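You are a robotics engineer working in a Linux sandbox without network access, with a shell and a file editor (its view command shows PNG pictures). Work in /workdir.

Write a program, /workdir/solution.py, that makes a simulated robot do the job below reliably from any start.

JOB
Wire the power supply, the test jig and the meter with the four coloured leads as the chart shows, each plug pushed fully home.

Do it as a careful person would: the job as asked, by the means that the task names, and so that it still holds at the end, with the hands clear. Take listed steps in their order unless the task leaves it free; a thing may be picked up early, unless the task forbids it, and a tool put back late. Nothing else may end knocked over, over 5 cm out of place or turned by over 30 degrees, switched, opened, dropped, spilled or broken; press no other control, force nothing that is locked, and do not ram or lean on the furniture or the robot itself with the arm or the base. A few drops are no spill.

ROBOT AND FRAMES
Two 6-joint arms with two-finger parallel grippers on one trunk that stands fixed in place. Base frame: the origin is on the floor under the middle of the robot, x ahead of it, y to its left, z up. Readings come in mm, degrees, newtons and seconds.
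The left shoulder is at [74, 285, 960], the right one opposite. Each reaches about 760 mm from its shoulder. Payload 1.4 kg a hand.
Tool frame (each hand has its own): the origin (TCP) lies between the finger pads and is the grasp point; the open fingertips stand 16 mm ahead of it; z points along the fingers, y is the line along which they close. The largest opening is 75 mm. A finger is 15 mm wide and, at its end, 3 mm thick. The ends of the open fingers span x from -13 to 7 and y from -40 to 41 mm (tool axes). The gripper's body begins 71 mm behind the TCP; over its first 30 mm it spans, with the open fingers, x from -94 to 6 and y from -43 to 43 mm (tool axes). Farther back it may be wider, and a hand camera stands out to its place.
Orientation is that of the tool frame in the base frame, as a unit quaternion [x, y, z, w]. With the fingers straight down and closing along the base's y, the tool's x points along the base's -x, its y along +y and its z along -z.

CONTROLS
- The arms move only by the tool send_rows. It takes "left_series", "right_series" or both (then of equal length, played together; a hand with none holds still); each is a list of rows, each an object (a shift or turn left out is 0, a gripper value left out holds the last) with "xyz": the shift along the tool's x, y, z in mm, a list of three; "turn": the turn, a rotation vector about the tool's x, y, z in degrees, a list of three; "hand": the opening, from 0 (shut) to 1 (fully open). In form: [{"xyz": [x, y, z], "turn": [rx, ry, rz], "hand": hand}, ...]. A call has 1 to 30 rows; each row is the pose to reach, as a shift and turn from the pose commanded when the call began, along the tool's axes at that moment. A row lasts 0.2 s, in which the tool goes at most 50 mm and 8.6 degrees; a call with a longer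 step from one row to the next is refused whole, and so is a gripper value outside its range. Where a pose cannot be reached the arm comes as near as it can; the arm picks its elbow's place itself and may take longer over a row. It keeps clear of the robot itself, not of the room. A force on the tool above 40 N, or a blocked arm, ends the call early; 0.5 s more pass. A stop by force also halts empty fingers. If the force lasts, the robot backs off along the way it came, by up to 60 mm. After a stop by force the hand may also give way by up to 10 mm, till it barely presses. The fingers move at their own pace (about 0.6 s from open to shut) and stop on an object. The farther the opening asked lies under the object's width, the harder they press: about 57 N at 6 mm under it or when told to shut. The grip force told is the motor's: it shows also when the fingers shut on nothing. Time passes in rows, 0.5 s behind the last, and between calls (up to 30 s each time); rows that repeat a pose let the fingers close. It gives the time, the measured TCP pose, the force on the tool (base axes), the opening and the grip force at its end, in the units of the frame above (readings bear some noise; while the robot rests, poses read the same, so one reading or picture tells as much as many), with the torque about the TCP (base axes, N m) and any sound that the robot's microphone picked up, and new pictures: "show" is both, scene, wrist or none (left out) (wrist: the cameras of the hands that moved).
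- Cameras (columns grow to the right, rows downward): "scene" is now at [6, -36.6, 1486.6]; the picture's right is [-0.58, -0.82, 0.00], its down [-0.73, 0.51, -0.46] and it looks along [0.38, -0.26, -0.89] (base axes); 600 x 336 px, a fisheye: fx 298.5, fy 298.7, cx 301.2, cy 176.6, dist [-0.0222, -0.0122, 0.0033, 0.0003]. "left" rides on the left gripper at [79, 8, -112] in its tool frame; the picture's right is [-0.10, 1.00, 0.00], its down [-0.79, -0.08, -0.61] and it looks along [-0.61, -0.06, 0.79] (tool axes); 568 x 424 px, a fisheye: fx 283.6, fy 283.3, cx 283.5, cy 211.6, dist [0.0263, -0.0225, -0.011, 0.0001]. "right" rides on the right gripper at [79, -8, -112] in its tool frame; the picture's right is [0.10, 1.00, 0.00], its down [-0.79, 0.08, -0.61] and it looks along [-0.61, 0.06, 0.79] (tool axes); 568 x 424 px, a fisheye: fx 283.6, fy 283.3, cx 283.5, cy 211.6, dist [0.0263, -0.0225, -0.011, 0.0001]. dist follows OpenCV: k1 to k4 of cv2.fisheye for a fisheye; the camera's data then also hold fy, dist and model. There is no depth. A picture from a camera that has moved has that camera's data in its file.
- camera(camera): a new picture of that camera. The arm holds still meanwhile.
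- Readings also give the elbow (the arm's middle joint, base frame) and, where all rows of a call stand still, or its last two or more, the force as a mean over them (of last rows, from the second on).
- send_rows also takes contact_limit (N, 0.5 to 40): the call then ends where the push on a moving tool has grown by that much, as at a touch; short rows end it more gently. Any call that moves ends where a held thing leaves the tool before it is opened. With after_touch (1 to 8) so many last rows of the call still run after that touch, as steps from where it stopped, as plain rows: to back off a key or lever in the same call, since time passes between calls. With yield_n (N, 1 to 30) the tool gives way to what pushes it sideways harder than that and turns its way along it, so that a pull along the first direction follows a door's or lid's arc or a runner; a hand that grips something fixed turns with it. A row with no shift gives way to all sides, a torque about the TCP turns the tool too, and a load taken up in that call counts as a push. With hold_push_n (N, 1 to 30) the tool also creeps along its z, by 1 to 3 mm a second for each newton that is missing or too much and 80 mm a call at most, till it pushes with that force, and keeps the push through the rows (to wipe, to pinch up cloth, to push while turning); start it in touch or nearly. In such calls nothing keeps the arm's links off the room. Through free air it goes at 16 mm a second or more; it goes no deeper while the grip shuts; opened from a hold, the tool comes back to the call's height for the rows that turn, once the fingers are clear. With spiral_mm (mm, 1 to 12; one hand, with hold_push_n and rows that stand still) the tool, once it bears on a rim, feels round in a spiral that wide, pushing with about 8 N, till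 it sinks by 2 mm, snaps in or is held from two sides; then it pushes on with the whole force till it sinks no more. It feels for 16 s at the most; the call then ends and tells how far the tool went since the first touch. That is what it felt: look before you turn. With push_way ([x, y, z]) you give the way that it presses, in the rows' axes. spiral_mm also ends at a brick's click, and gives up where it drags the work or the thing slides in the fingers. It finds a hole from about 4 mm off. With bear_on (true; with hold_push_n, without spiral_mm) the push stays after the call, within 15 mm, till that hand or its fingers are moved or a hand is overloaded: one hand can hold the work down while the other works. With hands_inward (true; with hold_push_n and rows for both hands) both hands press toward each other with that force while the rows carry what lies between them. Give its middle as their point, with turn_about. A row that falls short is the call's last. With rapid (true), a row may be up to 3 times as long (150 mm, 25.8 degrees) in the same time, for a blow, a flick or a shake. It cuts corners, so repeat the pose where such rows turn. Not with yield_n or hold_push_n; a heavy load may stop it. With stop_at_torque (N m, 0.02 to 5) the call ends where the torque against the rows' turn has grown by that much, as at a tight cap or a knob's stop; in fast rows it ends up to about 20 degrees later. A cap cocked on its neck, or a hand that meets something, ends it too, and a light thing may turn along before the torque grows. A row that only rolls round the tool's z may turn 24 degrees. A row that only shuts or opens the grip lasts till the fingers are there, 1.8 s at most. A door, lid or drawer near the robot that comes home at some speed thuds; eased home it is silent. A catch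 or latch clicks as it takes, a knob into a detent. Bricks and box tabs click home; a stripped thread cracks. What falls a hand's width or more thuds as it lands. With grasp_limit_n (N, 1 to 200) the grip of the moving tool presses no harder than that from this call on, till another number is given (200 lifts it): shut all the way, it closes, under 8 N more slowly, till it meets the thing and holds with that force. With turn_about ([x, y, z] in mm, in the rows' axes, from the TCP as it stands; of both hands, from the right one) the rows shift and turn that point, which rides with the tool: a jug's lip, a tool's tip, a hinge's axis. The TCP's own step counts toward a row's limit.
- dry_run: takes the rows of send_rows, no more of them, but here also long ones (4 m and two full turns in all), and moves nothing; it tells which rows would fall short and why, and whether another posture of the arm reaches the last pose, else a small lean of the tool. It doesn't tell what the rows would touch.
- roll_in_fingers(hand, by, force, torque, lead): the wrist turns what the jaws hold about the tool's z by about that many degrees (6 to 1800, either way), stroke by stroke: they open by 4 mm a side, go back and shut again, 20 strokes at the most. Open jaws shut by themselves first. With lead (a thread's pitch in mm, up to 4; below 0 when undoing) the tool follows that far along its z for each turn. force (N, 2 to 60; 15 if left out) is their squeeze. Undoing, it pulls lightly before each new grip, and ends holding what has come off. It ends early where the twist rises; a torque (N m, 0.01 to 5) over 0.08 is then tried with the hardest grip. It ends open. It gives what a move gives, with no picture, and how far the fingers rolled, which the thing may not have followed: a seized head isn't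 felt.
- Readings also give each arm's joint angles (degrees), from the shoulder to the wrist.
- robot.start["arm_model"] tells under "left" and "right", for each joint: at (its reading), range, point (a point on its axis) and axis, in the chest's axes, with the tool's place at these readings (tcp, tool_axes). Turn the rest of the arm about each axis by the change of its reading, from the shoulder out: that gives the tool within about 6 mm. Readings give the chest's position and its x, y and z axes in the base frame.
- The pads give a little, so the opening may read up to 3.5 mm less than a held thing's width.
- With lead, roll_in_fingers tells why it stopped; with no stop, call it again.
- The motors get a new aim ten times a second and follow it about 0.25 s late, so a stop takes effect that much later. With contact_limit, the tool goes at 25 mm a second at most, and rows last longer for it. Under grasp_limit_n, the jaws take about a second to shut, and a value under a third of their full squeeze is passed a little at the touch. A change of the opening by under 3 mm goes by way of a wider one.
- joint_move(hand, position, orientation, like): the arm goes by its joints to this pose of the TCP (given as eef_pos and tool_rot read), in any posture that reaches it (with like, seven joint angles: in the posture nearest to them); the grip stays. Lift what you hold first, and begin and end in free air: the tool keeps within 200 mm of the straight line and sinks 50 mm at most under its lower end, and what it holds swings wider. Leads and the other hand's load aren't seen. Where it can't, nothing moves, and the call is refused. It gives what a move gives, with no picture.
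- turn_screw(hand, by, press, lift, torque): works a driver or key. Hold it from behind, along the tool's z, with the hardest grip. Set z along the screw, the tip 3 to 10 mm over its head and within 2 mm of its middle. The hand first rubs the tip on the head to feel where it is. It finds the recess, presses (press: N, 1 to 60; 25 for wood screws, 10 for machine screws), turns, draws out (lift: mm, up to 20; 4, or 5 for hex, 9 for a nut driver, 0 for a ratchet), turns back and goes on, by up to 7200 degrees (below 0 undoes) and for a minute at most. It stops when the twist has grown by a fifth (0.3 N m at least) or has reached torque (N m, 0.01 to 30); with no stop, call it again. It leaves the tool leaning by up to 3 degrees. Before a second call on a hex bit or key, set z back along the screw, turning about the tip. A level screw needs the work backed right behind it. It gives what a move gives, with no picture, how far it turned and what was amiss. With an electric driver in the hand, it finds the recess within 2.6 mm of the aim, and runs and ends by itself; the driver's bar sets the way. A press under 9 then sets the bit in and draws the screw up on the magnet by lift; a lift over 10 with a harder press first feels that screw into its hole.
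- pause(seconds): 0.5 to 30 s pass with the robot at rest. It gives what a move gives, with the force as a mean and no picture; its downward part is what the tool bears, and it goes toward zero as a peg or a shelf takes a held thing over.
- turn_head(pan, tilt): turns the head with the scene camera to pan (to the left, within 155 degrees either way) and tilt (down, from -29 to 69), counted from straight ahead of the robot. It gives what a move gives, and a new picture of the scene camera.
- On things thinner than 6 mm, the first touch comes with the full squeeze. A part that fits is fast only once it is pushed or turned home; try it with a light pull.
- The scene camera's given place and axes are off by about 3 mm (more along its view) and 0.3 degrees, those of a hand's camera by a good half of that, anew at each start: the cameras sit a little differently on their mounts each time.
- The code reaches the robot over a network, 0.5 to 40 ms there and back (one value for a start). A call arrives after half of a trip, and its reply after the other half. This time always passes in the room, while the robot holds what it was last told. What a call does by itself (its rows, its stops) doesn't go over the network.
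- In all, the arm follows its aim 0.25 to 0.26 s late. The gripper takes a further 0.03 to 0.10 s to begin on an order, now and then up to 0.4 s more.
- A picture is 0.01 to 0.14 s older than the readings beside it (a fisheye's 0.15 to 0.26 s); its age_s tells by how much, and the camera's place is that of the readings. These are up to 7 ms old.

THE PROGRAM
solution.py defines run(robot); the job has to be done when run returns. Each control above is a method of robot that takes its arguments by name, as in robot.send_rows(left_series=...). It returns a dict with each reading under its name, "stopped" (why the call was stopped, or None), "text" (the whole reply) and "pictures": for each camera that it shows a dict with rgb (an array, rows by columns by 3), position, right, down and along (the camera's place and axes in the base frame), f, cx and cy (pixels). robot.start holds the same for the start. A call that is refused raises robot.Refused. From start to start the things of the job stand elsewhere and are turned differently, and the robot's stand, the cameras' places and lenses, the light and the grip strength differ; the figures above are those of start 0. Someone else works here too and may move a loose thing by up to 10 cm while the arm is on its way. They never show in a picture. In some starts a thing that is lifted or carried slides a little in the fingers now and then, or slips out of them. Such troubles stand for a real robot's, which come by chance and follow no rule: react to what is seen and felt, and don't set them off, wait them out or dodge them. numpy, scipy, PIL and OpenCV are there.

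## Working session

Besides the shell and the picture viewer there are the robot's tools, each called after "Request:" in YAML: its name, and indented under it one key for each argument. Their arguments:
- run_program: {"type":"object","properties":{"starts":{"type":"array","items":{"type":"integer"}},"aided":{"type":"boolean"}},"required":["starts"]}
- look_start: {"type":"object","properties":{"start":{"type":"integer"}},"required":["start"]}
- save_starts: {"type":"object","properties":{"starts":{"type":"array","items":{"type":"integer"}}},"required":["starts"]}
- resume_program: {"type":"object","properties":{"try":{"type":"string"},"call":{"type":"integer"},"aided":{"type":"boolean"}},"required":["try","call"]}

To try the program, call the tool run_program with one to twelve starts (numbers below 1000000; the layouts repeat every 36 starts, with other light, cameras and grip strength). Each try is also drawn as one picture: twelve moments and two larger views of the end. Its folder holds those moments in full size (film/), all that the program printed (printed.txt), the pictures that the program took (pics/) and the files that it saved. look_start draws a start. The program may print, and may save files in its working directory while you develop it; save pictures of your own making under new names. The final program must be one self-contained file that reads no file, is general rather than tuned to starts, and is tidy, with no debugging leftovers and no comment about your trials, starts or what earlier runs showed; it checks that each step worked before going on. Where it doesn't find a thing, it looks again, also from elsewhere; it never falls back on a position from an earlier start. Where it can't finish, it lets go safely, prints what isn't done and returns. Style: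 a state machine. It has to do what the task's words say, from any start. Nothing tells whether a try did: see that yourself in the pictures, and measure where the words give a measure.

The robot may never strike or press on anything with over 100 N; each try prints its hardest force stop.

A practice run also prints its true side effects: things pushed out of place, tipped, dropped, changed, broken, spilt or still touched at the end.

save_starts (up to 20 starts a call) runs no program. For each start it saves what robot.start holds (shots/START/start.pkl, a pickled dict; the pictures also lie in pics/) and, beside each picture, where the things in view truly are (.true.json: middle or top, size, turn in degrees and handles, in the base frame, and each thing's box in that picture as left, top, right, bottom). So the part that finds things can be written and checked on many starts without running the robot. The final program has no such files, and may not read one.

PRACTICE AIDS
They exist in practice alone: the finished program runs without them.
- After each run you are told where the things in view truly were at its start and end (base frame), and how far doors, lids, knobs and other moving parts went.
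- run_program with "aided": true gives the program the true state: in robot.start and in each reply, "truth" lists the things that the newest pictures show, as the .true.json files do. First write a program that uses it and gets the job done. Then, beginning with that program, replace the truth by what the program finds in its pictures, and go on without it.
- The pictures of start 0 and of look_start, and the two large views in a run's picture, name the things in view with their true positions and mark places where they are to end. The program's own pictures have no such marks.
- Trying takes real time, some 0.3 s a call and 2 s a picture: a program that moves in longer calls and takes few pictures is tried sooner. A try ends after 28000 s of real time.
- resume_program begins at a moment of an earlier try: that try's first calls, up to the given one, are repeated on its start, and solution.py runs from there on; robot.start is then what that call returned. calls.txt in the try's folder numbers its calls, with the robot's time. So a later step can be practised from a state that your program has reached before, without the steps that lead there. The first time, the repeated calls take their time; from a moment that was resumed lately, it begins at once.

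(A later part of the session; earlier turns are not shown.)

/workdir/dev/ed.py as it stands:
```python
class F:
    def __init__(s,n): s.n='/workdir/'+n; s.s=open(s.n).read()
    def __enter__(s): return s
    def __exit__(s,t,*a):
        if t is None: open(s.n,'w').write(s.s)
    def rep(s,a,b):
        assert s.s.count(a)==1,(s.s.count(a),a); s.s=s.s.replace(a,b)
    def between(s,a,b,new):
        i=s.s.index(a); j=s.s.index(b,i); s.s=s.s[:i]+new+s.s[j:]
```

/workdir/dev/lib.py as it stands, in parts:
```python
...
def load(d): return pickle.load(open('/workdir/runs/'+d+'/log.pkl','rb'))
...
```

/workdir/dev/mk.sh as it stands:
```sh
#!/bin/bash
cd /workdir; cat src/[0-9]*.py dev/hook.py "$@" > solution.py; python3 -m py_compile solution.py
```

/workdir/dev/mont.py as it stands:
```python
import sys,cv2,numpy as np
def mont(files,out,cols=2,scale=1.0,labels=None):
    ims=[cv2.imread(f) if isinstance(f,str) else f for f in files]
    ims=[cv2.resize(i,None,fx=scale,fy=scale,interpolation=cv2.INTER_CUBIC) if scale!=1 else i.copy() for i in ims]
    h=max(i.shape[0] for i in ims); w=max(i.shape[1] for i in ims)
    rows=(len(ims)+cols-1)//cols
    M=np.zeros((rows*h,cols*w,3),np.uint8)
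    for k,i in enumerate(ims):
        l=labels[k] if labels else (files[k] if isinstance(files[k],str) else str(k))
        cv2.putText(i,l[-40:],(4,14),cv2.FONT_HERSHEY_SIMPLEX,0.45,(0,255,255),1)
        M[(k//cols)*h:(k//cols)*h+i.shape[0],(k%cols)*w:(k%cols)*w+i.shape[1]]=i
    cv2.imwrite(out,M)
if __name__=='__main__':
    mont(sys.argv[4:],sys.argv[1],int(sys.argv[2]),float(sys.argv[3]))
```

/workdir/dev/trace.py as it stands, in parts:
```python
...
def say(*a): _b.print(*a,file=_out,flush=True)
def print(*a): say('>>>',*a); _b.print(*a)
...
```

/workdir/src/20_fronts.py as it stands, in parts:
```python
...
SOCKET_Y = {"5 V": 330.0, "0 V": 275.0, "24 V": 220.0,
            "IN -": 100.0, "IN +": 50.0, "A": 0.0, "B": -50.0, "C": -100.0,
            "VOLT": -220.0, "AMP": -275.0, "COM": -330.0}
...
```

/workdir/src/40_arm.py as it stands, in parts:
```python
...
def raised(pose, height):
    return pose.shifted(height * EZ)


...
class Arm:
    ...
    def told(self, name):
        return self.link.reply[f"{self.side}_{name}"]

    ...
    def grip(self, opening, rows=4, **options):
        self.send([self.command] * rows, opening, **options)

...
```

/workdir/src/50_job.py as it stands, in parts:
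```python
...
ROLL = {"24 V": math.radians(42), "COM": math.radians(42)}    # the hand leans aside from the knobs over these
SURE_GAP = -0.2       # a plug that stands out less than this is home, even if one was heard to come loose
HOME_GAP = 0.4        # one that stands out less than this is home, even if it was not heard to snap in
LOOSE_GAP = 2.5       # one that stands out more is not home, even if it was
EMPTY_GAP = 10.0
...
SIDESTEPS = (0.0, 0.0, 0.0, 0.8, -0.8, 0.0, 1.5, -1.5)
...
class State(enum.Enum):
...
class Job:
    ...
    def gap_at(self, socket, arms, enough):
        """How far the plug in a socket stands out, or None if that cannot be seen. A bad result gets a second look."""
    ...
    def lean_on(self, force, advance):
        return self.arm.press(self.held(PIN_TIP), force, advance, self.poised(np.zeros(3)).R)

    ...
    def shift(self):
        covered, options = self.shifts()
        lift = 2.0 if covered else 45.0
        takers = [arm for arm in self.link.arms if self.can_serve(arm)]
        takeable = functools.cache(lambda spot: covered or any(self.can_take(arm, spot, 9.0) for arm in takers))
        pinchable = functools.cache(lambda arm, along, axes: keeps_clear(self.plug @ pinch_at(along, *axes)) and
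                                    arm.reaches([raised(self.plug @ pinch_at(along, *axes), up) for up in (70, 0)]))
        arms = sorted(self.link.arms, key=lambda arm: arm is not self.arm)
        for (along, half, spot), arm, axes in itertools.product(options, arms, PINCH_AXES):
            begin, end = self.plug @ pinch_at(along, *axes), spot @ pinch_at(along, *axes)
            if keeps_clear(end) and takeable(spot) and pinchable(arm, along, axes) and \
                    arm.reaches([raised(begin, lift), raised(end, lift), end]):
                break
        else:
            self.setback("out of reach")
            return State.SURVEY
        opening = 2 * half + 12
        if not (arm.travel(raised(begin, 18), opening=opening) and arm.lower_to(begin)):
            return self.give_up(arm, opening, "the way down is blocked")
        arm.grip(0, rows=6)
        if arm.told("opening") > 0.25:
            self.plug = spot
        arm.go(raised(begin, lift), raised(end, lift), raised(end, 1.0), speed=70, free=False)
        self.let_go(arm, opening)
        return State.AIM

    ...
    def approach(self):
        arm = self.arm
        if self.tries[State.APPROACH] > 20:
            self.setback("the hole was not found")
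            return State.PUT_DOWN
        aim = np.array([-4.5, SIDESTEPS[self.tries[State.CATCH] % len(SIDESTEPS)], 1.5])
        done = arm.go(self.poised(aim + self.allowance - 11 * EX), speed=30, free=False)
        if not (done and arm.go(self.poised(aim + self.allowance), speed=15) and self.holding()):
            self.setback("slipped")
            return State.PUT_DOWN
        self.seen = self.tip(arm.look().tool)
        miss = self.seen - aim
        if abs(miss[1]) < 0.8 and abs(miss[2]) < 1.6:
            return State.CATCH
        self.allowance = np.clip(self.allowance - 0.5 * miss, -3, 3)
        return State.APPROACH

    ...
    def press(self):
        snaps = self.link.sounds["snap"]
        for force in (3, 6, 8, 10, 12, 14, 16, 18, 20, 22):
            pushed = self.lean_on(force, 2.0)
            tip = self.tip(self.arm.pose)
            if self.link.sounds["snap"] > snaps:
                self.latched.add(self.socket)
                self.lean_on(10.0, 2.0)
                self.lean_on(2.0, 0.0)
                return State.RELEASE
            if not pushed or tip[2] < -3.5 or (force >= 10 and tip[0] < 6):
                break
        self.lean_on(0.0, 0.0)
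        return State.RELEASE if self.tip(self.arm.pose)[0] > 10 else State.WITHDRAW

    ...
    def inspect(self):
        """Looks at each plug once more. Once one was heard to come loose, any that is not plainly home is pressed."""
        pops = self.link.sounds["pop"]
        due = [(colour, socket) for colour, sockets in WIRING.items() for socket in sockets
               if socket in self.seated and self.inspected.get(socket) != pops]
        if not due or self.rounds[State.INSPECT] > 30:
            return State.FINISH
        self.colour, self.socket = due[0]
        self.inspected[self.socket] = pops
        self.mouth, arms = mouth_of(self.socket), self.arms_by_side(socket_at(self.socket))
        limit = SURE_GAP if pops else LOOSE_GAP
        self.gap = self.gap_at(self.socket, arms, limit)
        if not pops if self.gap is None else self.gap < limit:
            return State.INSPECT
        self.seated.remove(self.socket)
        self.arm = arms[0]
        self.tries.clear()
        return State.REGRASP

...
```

View /workdir/v/a.png

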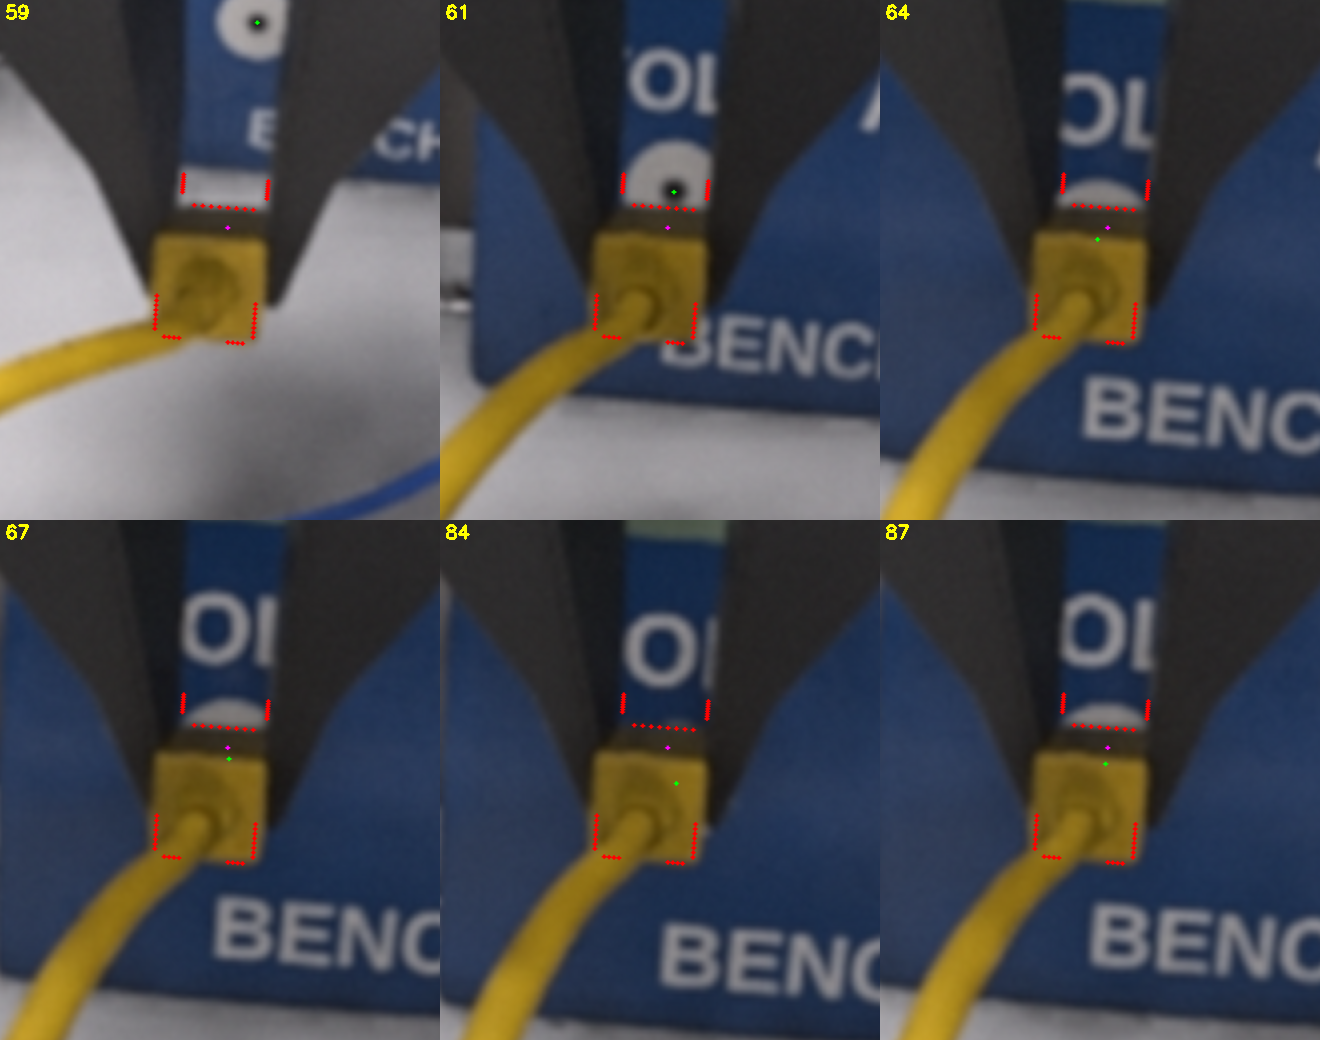

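```bash
cd /workdir && python3 - <<'EOF'
import re,glob
for d in sorted(glob.glob('runs/02[4-9]_*')):
    try: T=open(d+'/trace.txt').read().split('\n')
    except: continue
    for i,l in enumerate(T):
        if l.startswith('== CATCH'):
            w=l.split(); j=i+1
            while not T[j].startswith('   tip'): j+=1
            s=T[j][7:].replace('open 11.9','')
            F=[]; j+=1
            if T[j].startswith('== PRESS'):
                j+=1
                while T[j].startswith('     F'):
                    m=re.match(r' +F (\S+) (\S+) \[(\S+) (\S+) (\S+)\] *(\S*)',T[j]); F.append(m.groups()); j+=1
            sn=[f[0] for f in F if f[5]=='snap']
            print(d[5:].replace('_start','/'),w[2][:3],''.join(w[3:-3]),s,'|',' '.join('%s:%s/%s'%(f[0],f[2],f[4]) for f in F[:4]),'snap',sn)
EOF
```

```text
024/0 bla IN- [4.1 0.9 1.1] seen [-4.2 0.2 2.1] open 11.7 | 3:5.6/1.5 6:7.7/1.9 8:11.6/2.4 10:13.9/3.1 snap ['16']
024/0 bla 0V [3.1 1.1 0.9] seen [-4.9 -0.6 1.8] open 11.7 | 3:4.5/1.9 6:5.6/2.6 8:9.1/3.3 10:11.2/3.7 snap ['14']
024/0 red 24V [3.9 0.0 -0.6] seen [-3.7 -0.3 1.5] open 11.7 | 3:7.0/0.9 6:10.6/1.2 8:12.1/1.2 10:12.9/0.8 snap ['16']
024/0 red IN+ [4.6 0.2 1.7] seen [-5.2 -0.0 1.5] open 11.7 | 3:7.0/1.1 6:11.6/1.5 8:13.1/2.0 10:14.8/2.1 snap ['14']
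024/0 blu COM [3.8 -0.7 3.2] seen [-4.0 0.3 2.3] open 11.7 | 3:4.3/3.5 6:4.7/3.8 8:5.2/4.0 10:5.4/4.3 snap []
024/0 blu COM [5.1 0.3 1.0] seen [-5.2 -0.2 1.4] open 11.7 | 3:7.2/0.7 6:11.2/0.9 8:13.1/1.0 10:14.1/1.2 snap ['14']
024/0 blu C [4.8 0.6 -0.4] seen [-4.6 0.7 0.4] open 11.7 | 3:7.6/0.9 6:12.4/1.5 8:14.7/1.7 10:15.8/2.1 snap ['16']
024/0 yel A [4.9 -0.3 0.5] seen [-4.6 0.3 1.7] open 11.7 | 3:6.6/1.1 6:9.9/1.8 8:13.2/2.0 10:14.5/1.8 snap ['16']
024/0 yel VOLT [5.9 0.1 1.1] seen [-4.9 -0.4 1.3] open 11.7 | 3:8.9/0.9 6:12.0/1.6 8:15.6/1.9 10:17.0/2.2 snap ['18']
024/3 bla 0V [4.4 0.6 0.5] seen [-4.9 0.5 1.3] open 11.7 | 3:6.0/1.1 6:9.4/2.1 8:11.4/2.3 10:13.0/3.1 snap ['14']
024/3 bla IN- [3.1 0.3 0.2] seen [-4.5 -0.4 2.5] open 11.7 | 3:4.6/1.0 6:9.1/1.7 8:11.2/2.2 10:12.8/2.4 snap ['14']
024/3 red 24V [3.8 0.6 0.1] seen [-3.0 0.2 2.6] open 11.7 | 3:6.3/-0.5 6:10.0/-0.4 8:11.9/-0.2 10:13.3/0.5 snap ['16']
024/3 red IN+ [5.0 0.5 0.6] seen [-3.7 -0.5 2.3] open 12.0 | 3:7.1/1.1 6:10.1/1.9 8:13.1/2.2 10:14.8/2.7 snap ['14']
024/3 blu COM [5.1 0.4 0.3] seen [-4.9 -0.4 1.2] open 11.7 | 3:7.0/0.7 6:10.8/1.1 8:12.2/1.3 10:13.8/1.7 snap ['14']
024/3 blu C [5.1 0.5 2.3] seen [-5.1 0.7 3.1] open 11.7 | 3:5.9/2.7 6:6.8/2.8 8:7.5/3.3 10:8.1/3.6 snap ['16']
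024/3 yel VOLT [4.9 0.5 0.2] seen [-4.7 0.1 1.5] open 11.7 | 3:7.9/0.5 6:11.7/1.2 8:13.7/1.6 10:15.4/2.1 snap ['16']
024/3 yel A [4.6 0.2 1.1] seen [-4.8 0.1 1.8] open 11.7 | 3:7.3/0.9 6:11.4/1.5 8:13.5/1.8 10:14.8/1.8 snap ['16']
026/10 bla IN- [3.5 0.8 0.4] seen [-4.3 0.5 2.6]  | 3:5.0/1.1 6:7.6/1.6 8:11.1/2.1 10:12.8/2.0 snap ['14']
026/10 bla 0V [4.3 0.4 0.4] seen [-4.0 0.5 1.9]  | 3:5.9/1.4 6:9.5/2.0 8:11.8/2.2 10:13.2/2.5 snap ['14']
026/10 red IN+ [4.7 0.8 0.1] seen [-4.0 0.1 1.6]  | 3:7.0/1.0 6:11.0/1.3 8:13.0/1.7 10:13.7/2.3 snap ['14']
026/10 red 24V [4.8 -0.1 0.3] seen [-3.4 -0.2 1.7]  | 3:6.6/0.5 6:10.4/1.1 8:12.6/1.2 10:14.0/1.5 snap ['12']
026/10 blu COM [5.0 0.6 0.9] seen [-2.1 0.1 2.1]  | 3:6.8/1.1 6:10.5/2.0 8:13.5/2.8 10:15.2/3.0 snap ['12']
026/10 blu C [4.2 -0.1 1.0] seen [-4.7 -0.3 2.4]  | 3:6.4/1.3 6:11.4/2.0 8:13.2/2.3 10:14.4/2.7 snap ['16']
026/10 yel A [2.6 -0.3 1.4] seen [-4.9 -0.3 2.6]  | 3:5.1/1.3 6:10.2/1.7 8:12.2/2.1 10:13.4/2.5 snap ['16']
026/10 yel VOLT [5.0 -0.6 1.2] seen [-4.9 -0.5 2.4]  | 3:7.7/1.0 6:10.5/1.9 8:14.0/2.2 10:15.3/2.4 snap ['18']
026/11 bla IN- [3.6 -0.1 -0.1] seen [-4.7 -0.5 1.8] open 11.6 | 3:4.6/0.8 6:7.7/1.4 8:11.4/1.9 10:13.4/2.4 snap ['14']
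026/11 bla 0V [2.7 -0.2 -0.8] seen [-4.2 -0.1 0.6] open 11.8 | 3:3.5/-0.3 6:6.9/1.8 8:10.8/2.7 10:12.5/3.3 snap ['14']
026/11 red 24V [3.4 0.7 1.1] seen [-3.8 0.5 2.4] open 11.6 | 3:5.4/0.8 6:7.8/1.1 8:11.1/1.4 10:13.0/1.5 snap ['14']
026/11 red IN+ [4.3 1.2 0.4] seen [-3.8 -0.5 1.5] open 11.6 | 3:5.5/1.2 6:8.2/1.6 8:11.9/2.1 10:14.0/2.6 snap ['14']
026/11 blu COM [5.2 0.7 0.1] seen [-4.3 0.3 0.6] open 11.8 | 3:6.9/0.8 6:10.7/1.5 8:12.9/1.7 10:14.1/2.4 snap ['12']
026/11 blu C [4.2 -0.1 1.1] seen [-4.2 0.1 2.0] open 11.6 | 3:6.5/1.2 6:8.5/2.0 8:13.0/2.8 10:14.9/3.2 snap ['14']
026/11 yel A [4.0 -0.3 0.4] seen [-5.1 0.5 1.2] open 11.8 | 3:5.7/1.4 6:8.0/2.3 8:11.7/2.4 10:14.1/3.3 snap ['16']
026/11 yel VOLT [3.4 0.6 0.2] seen [-3.2 0.3 1.4] open 11.8 | 3:5.6/0.6 6:8.6/1.9 8:11.8/2.5 10:13.6/3.0 snap ['14']
026/12 bla IN- [1.6 0.0 -2.8] seen [-4.8 0.1 0.9] open 12.0 |  snap []
026/12 bla IN- [1.8 -0.7 -1.5] seen [-4.7 -0.3 2.0] open 12.0 | 3:2.3/-1.1 6:2.9/-0.8 8:3.3/-0.6 10:4.1/-0.3 snap []
026/12 bla IN- [1.8 0.6 -5.2] seen [-4.9 0.6 0.0] open 12.0 |  snap []
026/12 bla IN- [1.5 0.4 -4.1] seen [-4.6 0.2 0.8] open 12.0 |  snap []
026/12 bla IN- [1.3 -1.4 -2.1] seen [-4.5 -0.9 2.3] open 12.0 | 3:1.7/-2.5 6:2.6/-2.1 8:3.1/-1.7 10:3.4/-1.5 snap []
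026/12 bla IN- [1.4 0.5 -2.9] seen [-3.9 -0.3 2.2] open 12.0 |  snap []
026/12 bla IN- [1.4 0.8 -1.1] seen [-4.0 1.1 3.1] open 12.0 | 3:1.9/-1.4 6:2.6/-1.2 8:3.1/-1.0 10:3.5/-1.1 snap []
026/12 bla IN- [1.4 -1.1 -4.0] seen [-5.1 -1.4 1.6] open 12.0 |  snap []
026/12 bla IN- [2.3 0.4 -2.6] seen [-4.8 -0.6 0.9] open 12.0 |  snap []
026/12 bla IN- [2.0 0.4 -2.8] seen [-4.4 -0.4 2.1] open 12.0 |  snap []
026/12 bla IN- [-0.6 -0.6 -5.4] seen [-4.6 -0.5 1.5] open 12.0 |  snap []
026/12 bla IN- [0.7 3.0 -4.9] seen [-4.3 0.6 1.7] open 12.0 |  snap []
026/12 bla IN- [1.2 0.5 -6.5] seen [-4.5 -0.4 2.3] open 12.0 |  snap []
026/12 bla IN- [1.4 0.4 -6.4] seen [-5.0 0.6 0.9] open 12.0 |  snap []
026/12 bla IN- [-0.9 1.1 -4.9] seen [-4.7 1.6 1.7] open 12.0 |  snap []
026/12 bla IN- [-0.8 -1.8 -5.3] seen [-4.3 -1.3 1.2] open 12.0 |  snap []
026/12 bla 0V [3.0 0.1 1.0] seen [-4.6 0.2 2.2] open 11.8 | 3:4.2/1.4 6:5.7/2.4 8:9.0/2.9 10:10.8/2.8 snap ['14']
026/12 bla IN- [3.1 0.4 0.8] seen [-4.3 -0.6 1.5] open 12.0 | 3:4.4/1.1 6:5.2/1.5 8:9.1/2.3 10:11.0/2.5 snap ['16']
026/12 red 24V [0.1 -1.0 -0.1] seen [-3.7 -0.3 2.0] open 11.8 | 3:0.6/0.2 6:1.2/0.6 8:6.6/2.3 10:8.9/1.8 snap ['14']
026/12 red IN+ [4.3 0.2 0.6] seen [-4.4 0.4 1.9] open 12.0 | 3:6.0/0.9 6:7.9/1.7 8:11.5/2.2 10:13.6/1.9 snap ['16']
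026/12 blu COM [3.7 0.4 1.5] seen [-1.5 0.4 3.0] open 11.8 | 3:5.7/1.2 6:11.0/2.6 8:13.7/3.6 10:14.8/3.8 snap ['14']
026/12 blu C [2.7 -0.5 0.7] seen [-3.6 -0.4 1.5] open 11.8 | 3:4.2/1.5 6:8.5/2.2 8:10.4/2.4 10:12.0/2.9 snap ['16']
026/12 yel A [3.5 -0.2 1.4] seen [-5.0 0.3 2.7] open 11.8 | 3:4.6/1.5 6:8.1/2.2 8:12.0/2.8 10:14.1/3.0 snap ['16']
026/12 yel VOLT [5.0 -0.3 2.1] seen [-5.3 -0.6 2.4] open 12.0 | 3:6.9/1.7 6:10.2/2.2 8:14.3/2.6 10:16.2/2.9 snap ['18']
026/13 bla IN- [2.1 -0.2 -0.3] seen [-4.3 -0.4 1.8] open 11.6 | 3:2.9/0.1 6:3.8/0.7 8:4.6/0.9 10:5.2/1.2 snap []
026/13 bla IN- [2.5 1.2 -0.5] seen [-5.0 0.4 0.8] open 11.6 | 3:3.3/-0.2 6:7.3/1.7 8:11.8/2.1 10:13.7/2.4 snap ['14']
026/13 bla 0V [1.4 1.3 -3.0] seen [-5.0 -0.2 0.6] open 11.6 |  snap []
026/13 bla 0V [1.4 0.4 -2.7] seen [-4.9 0.4 0.8] open 11.6 |  snap []
026/13 bla 0V [3.7 0.5 0.8] seen [-3.9 0.4 1.3] open 11.6 | 3:5.4/1.4 6:7.1/2.3 8:10.4/2.9 10:12.6/3.1 snap ['14']
026/13 red 24V [3.4 0.7 1.3] seen [-4.3 0.3 2.9] open 11.6 | 3:5.3/0.8 6:7.4/0.9 8:10.9/1.0 10:12.7/0.9 snap ['16']
026/13 red IN+ [4.7 0.3 0.3] seen [-4.8 0.7 2.0] open 11.6 | 3:6.7/1.1 6:9.4/1.4 8:12.6/2.1 10:14.4/2.2 snap ['14']
026/13 blu COM [3.2 0.6 0.4] seen [-3.6 0.7 1.8]  | 3:4.5/0.6 6:6.1/1.0 8:9.5/1.4 10:11.2/1.3 snap ['14']
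026/13 blu C [6.8 -0.9 0.2] seen [-4.5 -0.1 0.9]  | 3:10.0/1.1 6:14.0/1.1 8:17.7/1.3 10:19.4/1.5 snap ['20']
026/13 yel A [4.0 -0.0 0.2] seen [-3.7 -0.2 1.8] open 11.6 | 3:6.4/0.7 6:10.1/1.4 8:12.6/1.9 10:13.8/2.1 snap ['14']
026/3 bla 0V [3.2 -0.6 0.7] seen [-3.0 -0.3 2.8] open 11.7 | 3:5.7/1.6 6:7.9/2.2 8:11.3/2.8 10:13.2/3.1 snap ['14']
026/3 bla IN- [3.5 0.5 0.3] seen [-4.0 -0.0 1.7] open 11.7 | 3:5.4/0.9 6:7.3/1.7 8:11.2/2.3 10:12.8/2.7 snap ['14']
026/3 red 24V [4.1 0.5 -1.0] seen [-3.9 0.3 2.3] open 11.7 | 3:6.0/-0.7 6:10.1/0.2 8:11.4/0.2 10:12.2/-0.1 snap ['18']
026/3 red IN+ [4.9 0.8 0.7] seen [-4.2 -0.0 2.7] open 11.7 | 3:6.6/0.9 6:9.4/2.1 8:13.4/2.5 10:14.7/2.6 snap ['14']
026/3 blu COM [4.1 0.9 0.6] seen [-2.5 0.6 2.3] open 11.7 | 3:6.1/0.9 6:9.8/1.3 8:11.7/1.4 10:13.3/1.7 snap ['14']
026/3 blu C [4.8 -0.4 2.8] seen [-4.3 0.3 2.7] open 11.7 | 3:6.2/3.4 6:7.0/3.7 8:7.6/3.9 10:8.4/4.5 snap []
026/3 blu C [4.8 -0.9 3.1] seen [-4.4 0.2 2.8] open 11.7 | 3:6.3/3.8 6:7.2/4.5 8:7.5/4.7 10:8.1/5.1 snap []
026/3 blu C [4.8 0.0 1.1] seen [-5.3 0.5 1.9] open 11.7 | 3:7.5/1.4 6:10.8/1.1 8:14.3/1.5 10:16.3/1.4 snap ['16']
026/3 yel A [3.8 -0.4 -0.6] seen [-5.0 -0.4 0.4] open 11.7 | 3:6.3/0.9 6:10.3/1.3 8:12.7/1.2 10:13.9/1.8 snap ['14']
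026/3 yel VOLT [4.8 -0.0 -0.2] seen [-4.0 0.6 1.1] open 11.7 | 3:7.4/1.1 6:10.8/1.5 8:13.4/2.0 10:14.8/2.1 snap ['14']
026/7 bla IN- [0.9 -0.2 -4.6] seen [-5.3 0.1 0.6] open 11.7 |  snap []
026/7 bla IN- [2.7 -2.4 -0.3] seen [-4.4 -0.8 0.3] open 11.7 | 3:4.9/0.8 6:8.9/1.2 8:10.2/1.5 10:11.5/1.7 snap ['16']
026/7 bla 0V [3.1 -0.8 0.0] seen [-4.0 -0.3 2.8] open 11.7 | 3:5.5/0.8 6:7.5/1.2 8:10.9/1.6 10:13.2/1.9 snap ['14']
026/7 red 24V [5.2 0.2 -0.1] seen [-3.2 0.1 1.4] open 11.7 | 3:7.1/0.2 6:10.2/1.0 8:12.4/0.8 10:13.8/0.8 snap ['14']
026/7 red IN+ [3.9 -0.0 0.7] seen [-5.0 -0.3 2.1] open 11.7 | 3:6.2/0.4 6:8.1/1.1 8:11.7/1.1 10:13.4/1.2 snap ['16']
026/7 blu C [4.5 -0.2 0.5] seen [-4.6 0.4 1.1] open 12.0 | 3:6.1/0.9 6:10.0/1.4 8:12.4/1.6 10:13.6/2.0 snap ['14']
026/7 blu COM [4.6 -0.1 -0.1] seen [-4.9 -0.7 0.4] open 12.0 | 3:7.5/1.1 6:11.8/2.0 8:13.9/1.9 10:15.2/2.2 snap ['12']
026/7 yel A [3.6 -0.2 0.5] seen [-4.8 0.5 1.2] open 11.7 | 3:5.2/1.3 6:7.6/1.6 8:11.8/2.0 10:13.5/1.8 snap ['16']
026/7 yel VOLT [5.4 -1.1 0.7] seen [-4.5 -0.5 1.7] open 12.0 | 3:8.0/1.4 6:10.8/1.9 8:14.0/2.2 10:15.8/2.2 snap ['16']
026/8 bla IN- [3.5 0.5 0.3] seen [-4.5 0.1 2.2] open 11.8 | 3:4.9/0.8 6:6.7/1.3 8:10.7/1.9 10:12.9/2.2 snap ['14']
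026/8 bla 0V [2.9 0.4 0.8] seen [-3.2 -0.4 2.8] open 11.8 | 3:4.5/1.2 6:6.7/1.9 8:10.1/2.5 10:12.3/3.1 snap ['16']
026/8 red 24V [4.0 0.0 0.1] seen [-3.3 0.2 3.0] open 11.8 | 3:5.2/0.4 6:6.8/1.0 8:10.5/1.2 10:12.4/1.2 snap ['14']
026/8 red IN+ [5.5 0.3 1.8] seen [-4.4 -0.3 2.3] open 11.8 | 3:6.7/1.7 6:10.6/1.4 8:14.4/2.0 10:16.3/2.0 snap ['16']
026/8 blu COM [3.6 0.3 1.1] seen [-2.0 0.1 2.9] open 11.8 | 3:5.9/1.4 6:7.7/1.5 8:11.1/2.4 10:12.9/2.2 snap ['14']
026/8 blu C [4.2 -0.1 0.7] seen [-5.0 0.6 1.1] open 12.0 | 3:5.6/1.1 6:7.3/1.5 8:10.4/2.0 10:12.0/2.6 snap ['14']
026/8 yel VOLT [4.4 -0.2 0.8] seen [-3.9 0.4 2.2] open 11.8 | 3:6.1/1.2 6:10.4/1.8 8:12.0/2.2 10:13.2/2.8 snap ['16']
026/8 yel A [4.4 -0.1 1.2] seen [-4.8 -0.1 1.7] open 12.0 | 3:6.9/1.4 6:8.7/1.8 8:11.9/2.2 10:14.3/2.6 snap ['14']
026/9 bla IN- [3.8 1.3 0.5] seen [-4.9 -0.0 2.0] open 11.5 | 3:5.1/1.8 6:7.2/2.3 8:11.3/2.6 10:13.2/2.6 snap ['14']
026/9 bla 0V [3.0 0.6 0.2] seen [-4.2 0.6 2.0] open 11.8 | 3:3.9/1.0 6:6.3/2.0 8:10.0/2.4 10:11.5/2.7 snap ['14']
026/9 red 24V [3.8 0.5 -0.3] seen [-3.8 0.2 2.6] open 11.8 | 3:5.7/0.2 6:7.7/0.6 8:10.9/0.6 10:12.6/0.8 snap ['14']
026/9 red IN+ [3.8 1.1 0.6] seen [-4.2 -0.1 1.6] open 11.8 | 3:5.6/1.2 6:8.0/1.9 8:11.5/2.1 10:13.5/2.5 snap ['14']
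026/9 blu COM [3.5 0.5 0.2] seen [-3.9 -0.0 2.6] open 11.8 | 3:4.7/1.1 6:9.0/1.5 8:11.1/1.2 10:12.7/1.8 snap ['12']
026/9 blu C [3.4 -0.5 0.7] seen [-3.6 0.3 1.7] open 11.8 | 3:5.0/1.3 6:7.4/1.9 8:10.8/2.3 10:12.9/2.4 snap ['14']
026/9 yel A [3.2 0.2 2.1] seen [-5.1 0.7 2.4] open 11.8 | 3:4.7/2.5 6:8.3/1.7 8:12.7/2.0 10:14.9/2.2 snap ['16']
026/9 yel VOLT [4.2 -1.6 1.0] seen [-3.9 -0.2 2.1] open 11.8 | 3:6.8/0.8 6:9.7/1.2 8:13.8/1.9 10:15.4/2.2 snap ['14']
028/13 yel VOLT [3.8 -0.7 -1.6] seen [-5.8 -0.6 0.2] open 11.6 | 3:5.0/-0.7 6:10.2/1.4 8:12.9/1.4 10:14.4/1.5 snap ['14']
029/13 yel VOLT [6.0 -0.1 1.6] seen [-3.7 0.2 2.5]  | 3:8.5/3.1 6:9.4/3.9 8:10.2/4.3 10:11.0/5.1 snap []
029/13 yel VOLT [8.0 -0.2 1.7] seen [-1.6 -0.2 3.0]  | 3:11.4/0.5 6:15.3/1.1 8:18.1/1.6 10:19.2/2.0 snap ['16']
```

```bash
cd /workdir && cat > /tmp/e2.py <<'EOF'
exec(open('/workdir/dev/ed.py').read())
with F('src/50_job.py') as f:
    f.rep("""SURE_GAP = -0.2       # a plug that stands out less than this is home, even if one was heard to come loose
HOME_GAP = 0.4        # one that stands out less than this is home, even if it was not heard to snap in
""","""HOME_GAP = 0.4        # a plug that stands out less than this is home, even if it was not heard to snap in
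""")
    f.rep('''        """Looks at each plug once more. Once one was heard to come loose, any that is not plainly home is pressed."""''',
          '''        """Looks at each plug once more. If one was heard to come loose, each is also pressed once more."""''')
    f.rep("""        limit = SURE_GAP if pops else LOOSE_GAP
        self.gap = self.gap_at(self.socket, arms, limit)
        if not pops if self.gap is None else self.gap < limit:
""","""        self.gap = self.gap_at(self.socket, arms, LOOSE_GAP)
        if not pops and (self.gap or 0.0) < LOOSE_GAP:
""")
    f.rep("aim = np.array([-4.5, SIDESTEPS[self.tries[State.CATCH] % len(SIDESTEPS)], 1.5])","aim = np.array([-4.5, SIDESTEPS[self.tries[State.CATCH] % len(SIDESTEPS)], 1.3])")
    f.rep("abs(miss[2]) < 1.6:","abs(miss[2]) < 1.2:")
    f.rep("""        snaps = self.link.sounds["snap"]
        for force in (3, 6, 8, 10, 12, 14, 16, 18, 20, 22):
            pushed = self.lean_on(force, 2.0)
            tip = self.tip(self.arm.pose)
""","""        snaps, depths = self.link.sounds["snap"], []
        for force in (3, 6, 8, 10, 12, 14, 16, 18, 20, 22):
            pushed = self.lean_on(force, 2.0)
            depth, _, height = self.tip(self.arm.pose)
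            depths.append(depth)
""")
    f.rep("""            if not pushed or tip[2] < -3.5 or (force >= 10 and tip[0] < 6):
                break
""","""            beside_hole = force >= 10 and depth < min(depths[0] + 4, 13)
            if not pushed or height < -3.5 or beside_hole:
                break
""")
    f.rep("""        arm.grip(0, rows=6)
        if arm.told("opening") > 0.25:
            self.plug = spot
""","""        arm.grip(2 * half - 2, rows=6)
""")
    f.rep("""raised(end, 1.0), speed=70, free=False)
""","""raised(end, 1.0), speed=70, free=False)
        self.plug = spot
""")
EOF
python3 /tmp/e2.py; cat > dev/x1.py <<'EOF'
def _extra(job):
    job.inspected={s:job.link.sounds['pop'] for s in SOCKET_Y if s!='C'}
    say('pops',job.link.sounds,job.seated)
EOF
python3 dev/resume.py 029_start13 253 INSPECT dev/x1.py; python3 - <<'EOF'
exec(open('/workdir/dev/lib.py').read())
L=load('029_start13'); print(len(L))
EOF
python3 - <<'EOF'
exec(open('/workdir/dev/lib.py').read())
L=load('026_start13')
last=None
for i,(n,k,r) in enumerate(L):
    t=[(x['centre'],x['tilt']) for x in r.get('truth') or [] if x['name']=='blue plug']
    if i>290 and t and t!=last: print(i,r.get('job',{}).get('state'),r.get('heard'),t); last=t
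EOF
```

```text
254
291 PRESS None [([517.0, -200.0, 786.0], 87), ([523.0, -430.0, 785.0], 90)]
292 PRESS None [([518.0, -200.0, 786.0], 87), ([523.0, -430.0, 785.0], 90)]
293 PRESS None [([519.0, -200.0, 786.0], 87), ([523.0, -430.0, 785.0], 90)]
295 PRESS None [([521.0, -200.0, 786.0], 87), ([523.0, -430.0, 785.0], 90)]
296 PRESS snap [([523.0, -200.0, 786.0], 87), ([523.0, -430.0, 785.0], 90)]
297 PRESS None [([523.0, -200.0, 786.0], 86), ([523.0, -430.0, 785.0], 90)]
299 RELEASE None [([523.0, -200.0, 785.0], 89), ([523.0, -430.0, 785.0], 90)]
319 MEASURE pop [([523.0, -198.0, 789.0], 83), ([522.0, -424.0, 787.0], 85)]
```

Request:
resume_program:
  try: "029_start13"
  call: 595
  aided: true

```text
start 13: the program ran to its end; ended at 1085 s after 29 calls; force stops 0; side effects: none; picture: runs/030_start13/film.png
truly, at the start (base frame, mm): black test lead middle [277.0, 253.0, 743.0]; black plug middle [409.0, 279.0, 746.0], turned -113.0 degrees; black plug middle [351.0, 141.0, 746.0], turned -113.0 degrees; red test lead middle [336.0, -113.0, 743.0]; red plug middle [435.0, -22.0, 746.0], turned -81.0 degrees; red plug middle [458.0, -171.0, 746.0], turned -81.0 degrees; blue test lead middle [336.0, -148.0, 744.0]; blue plug middle [464.0, -100.0, 746.0], turned -101.0 degrees; blue plug middle [427.0, -245.0, 746.0], turned -105.0 degrees; yellow test lead middle [346.0, -452.0, 743.0]; yellow plug middle [425.0, -343.0, 746.0], turned -70.0 degrees; yellow plug middle [477.0, -484.0, 746.0], turned -70.0 degrees
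truly, at the end (base frame, mm): black test lead middle [417.0, 88.0, 761.0]; black plug middle [523.0, 175.0, 785.0], turned -90.0 degrees; red test lead middle [418.0, 25.0, 761.0]; red plug middle [523.0, 119.0, 785.0], turned -88.0 degrees; red plug middle [523.0, -50.0, 785.0], turned -90.0 degrees; blue test lead middle [431.0, -288.0, 762.0]; blue plug middle [522.0, -200.0, 785.0], turned -90.0 degrees; blue plug middle [523.0, -430.0, 785.0], turned -90.0 degrees; yellow test lead middle [425.0, -225.0, 762.0]; yellow plug middle [523.0, -100.0, 785.0], turned -90.0 degrees; yellow plug middle [523.0, -320.0, 785.0], turned -18.0 degrees; spool of purple wire middle [545.0, -560.0, 763.0], turned -90.0 degrees; carton of cable ties middle [545.0, 445.0, 760.0], turned -93.0 degrees; spool of grey wire middle [545.0, -645.0, 763.0], turned -90.0 degrees
```

```bash
cd /workdir && cat runs/030_start13/trace.txt | cut -c1-140; python3 - <<'EOF'
exec(open('/workdir/dev/lib.py').read())
L=load('030_start13')
last=None
for i,(n,k,r) in enumerate(L):
    t=[(x['centre'],x['tilt']) for x in r.get('truth') or [] if x['name']=='blue plug']
    if t and t!=last: print(i,r.get('job',{}).get('state'),r.get('heard'),t); last=t
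EOF
```

```text
pops Counter({'snap': 8, 'pop': 1}) {'IN +', '24 V', 'VOLT', 'C', 'COM', 'IN -', 'A', '0 V'}
== START None None None i 4
   bench [ 533.49 -102.91  743.11]
== INSPECT None None None i 4
     look 7 True [-0.4 -0.1 0.2 0.2 0.2 -0.1] 
   gap C -1.1 True
== REGRASP blue C right i 8
     look 9 True [-0.1 0.1 0.5 0.1 -0.2 0.1] 
== PRESS blue C right i 12
     F 3 True [15.7 0.9 -1.9] 
     F 6 True [16.3 0.5 -1.3] 
     F 8 True [16.8 0.2 -0.8] 
     F 10 True [17.1 -0.2 -0.6] 
     F 12 True [17.6 -0.5 -0.1] 
     F 14 True [18.3 -0.7 0.7] 
     F 16 True [18.8 -0.8 1.2] 
     F 18 True [19.2 -1.0 1.2] 
     F 20 True [20.1 -1.3 1.9] 
     F 22 True [20.2 -1.3 1.9] 
     F 0.0 True [16.1 -1.8 -2.5] 
   tip [16.1 -1.8 -2.5] seen [0.0 0.0 0.0] open 12.2
== RELEASE blue C right i 23
== CHECK blue C right i 25
     look 27 True [-0.1 -0.2 -0.3 -0.1 0.1 0.0] 
   gap C 0.6 True
== SURVEY blue C right i 28
   loose {}
== INSPECT blue C right i 28
== FINISH blue C right i 28
1 None None [([522.0, -199.0, 789.0], 84), ([523.0, -430.0, 785.0], 90)]
11 REGRASP snap [([522.0, -200.0, 787.0], 83), ([523.0, -430.0, 785.0], 90)]
23 RELEASE None [([522.0, -200.0, 785.0], 90), ([523.0, -430.0, 785.0], 90)]
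```

```bash
cd /workdir && dev/mk.sh dev/trace.py
```

```text
(no output)
```

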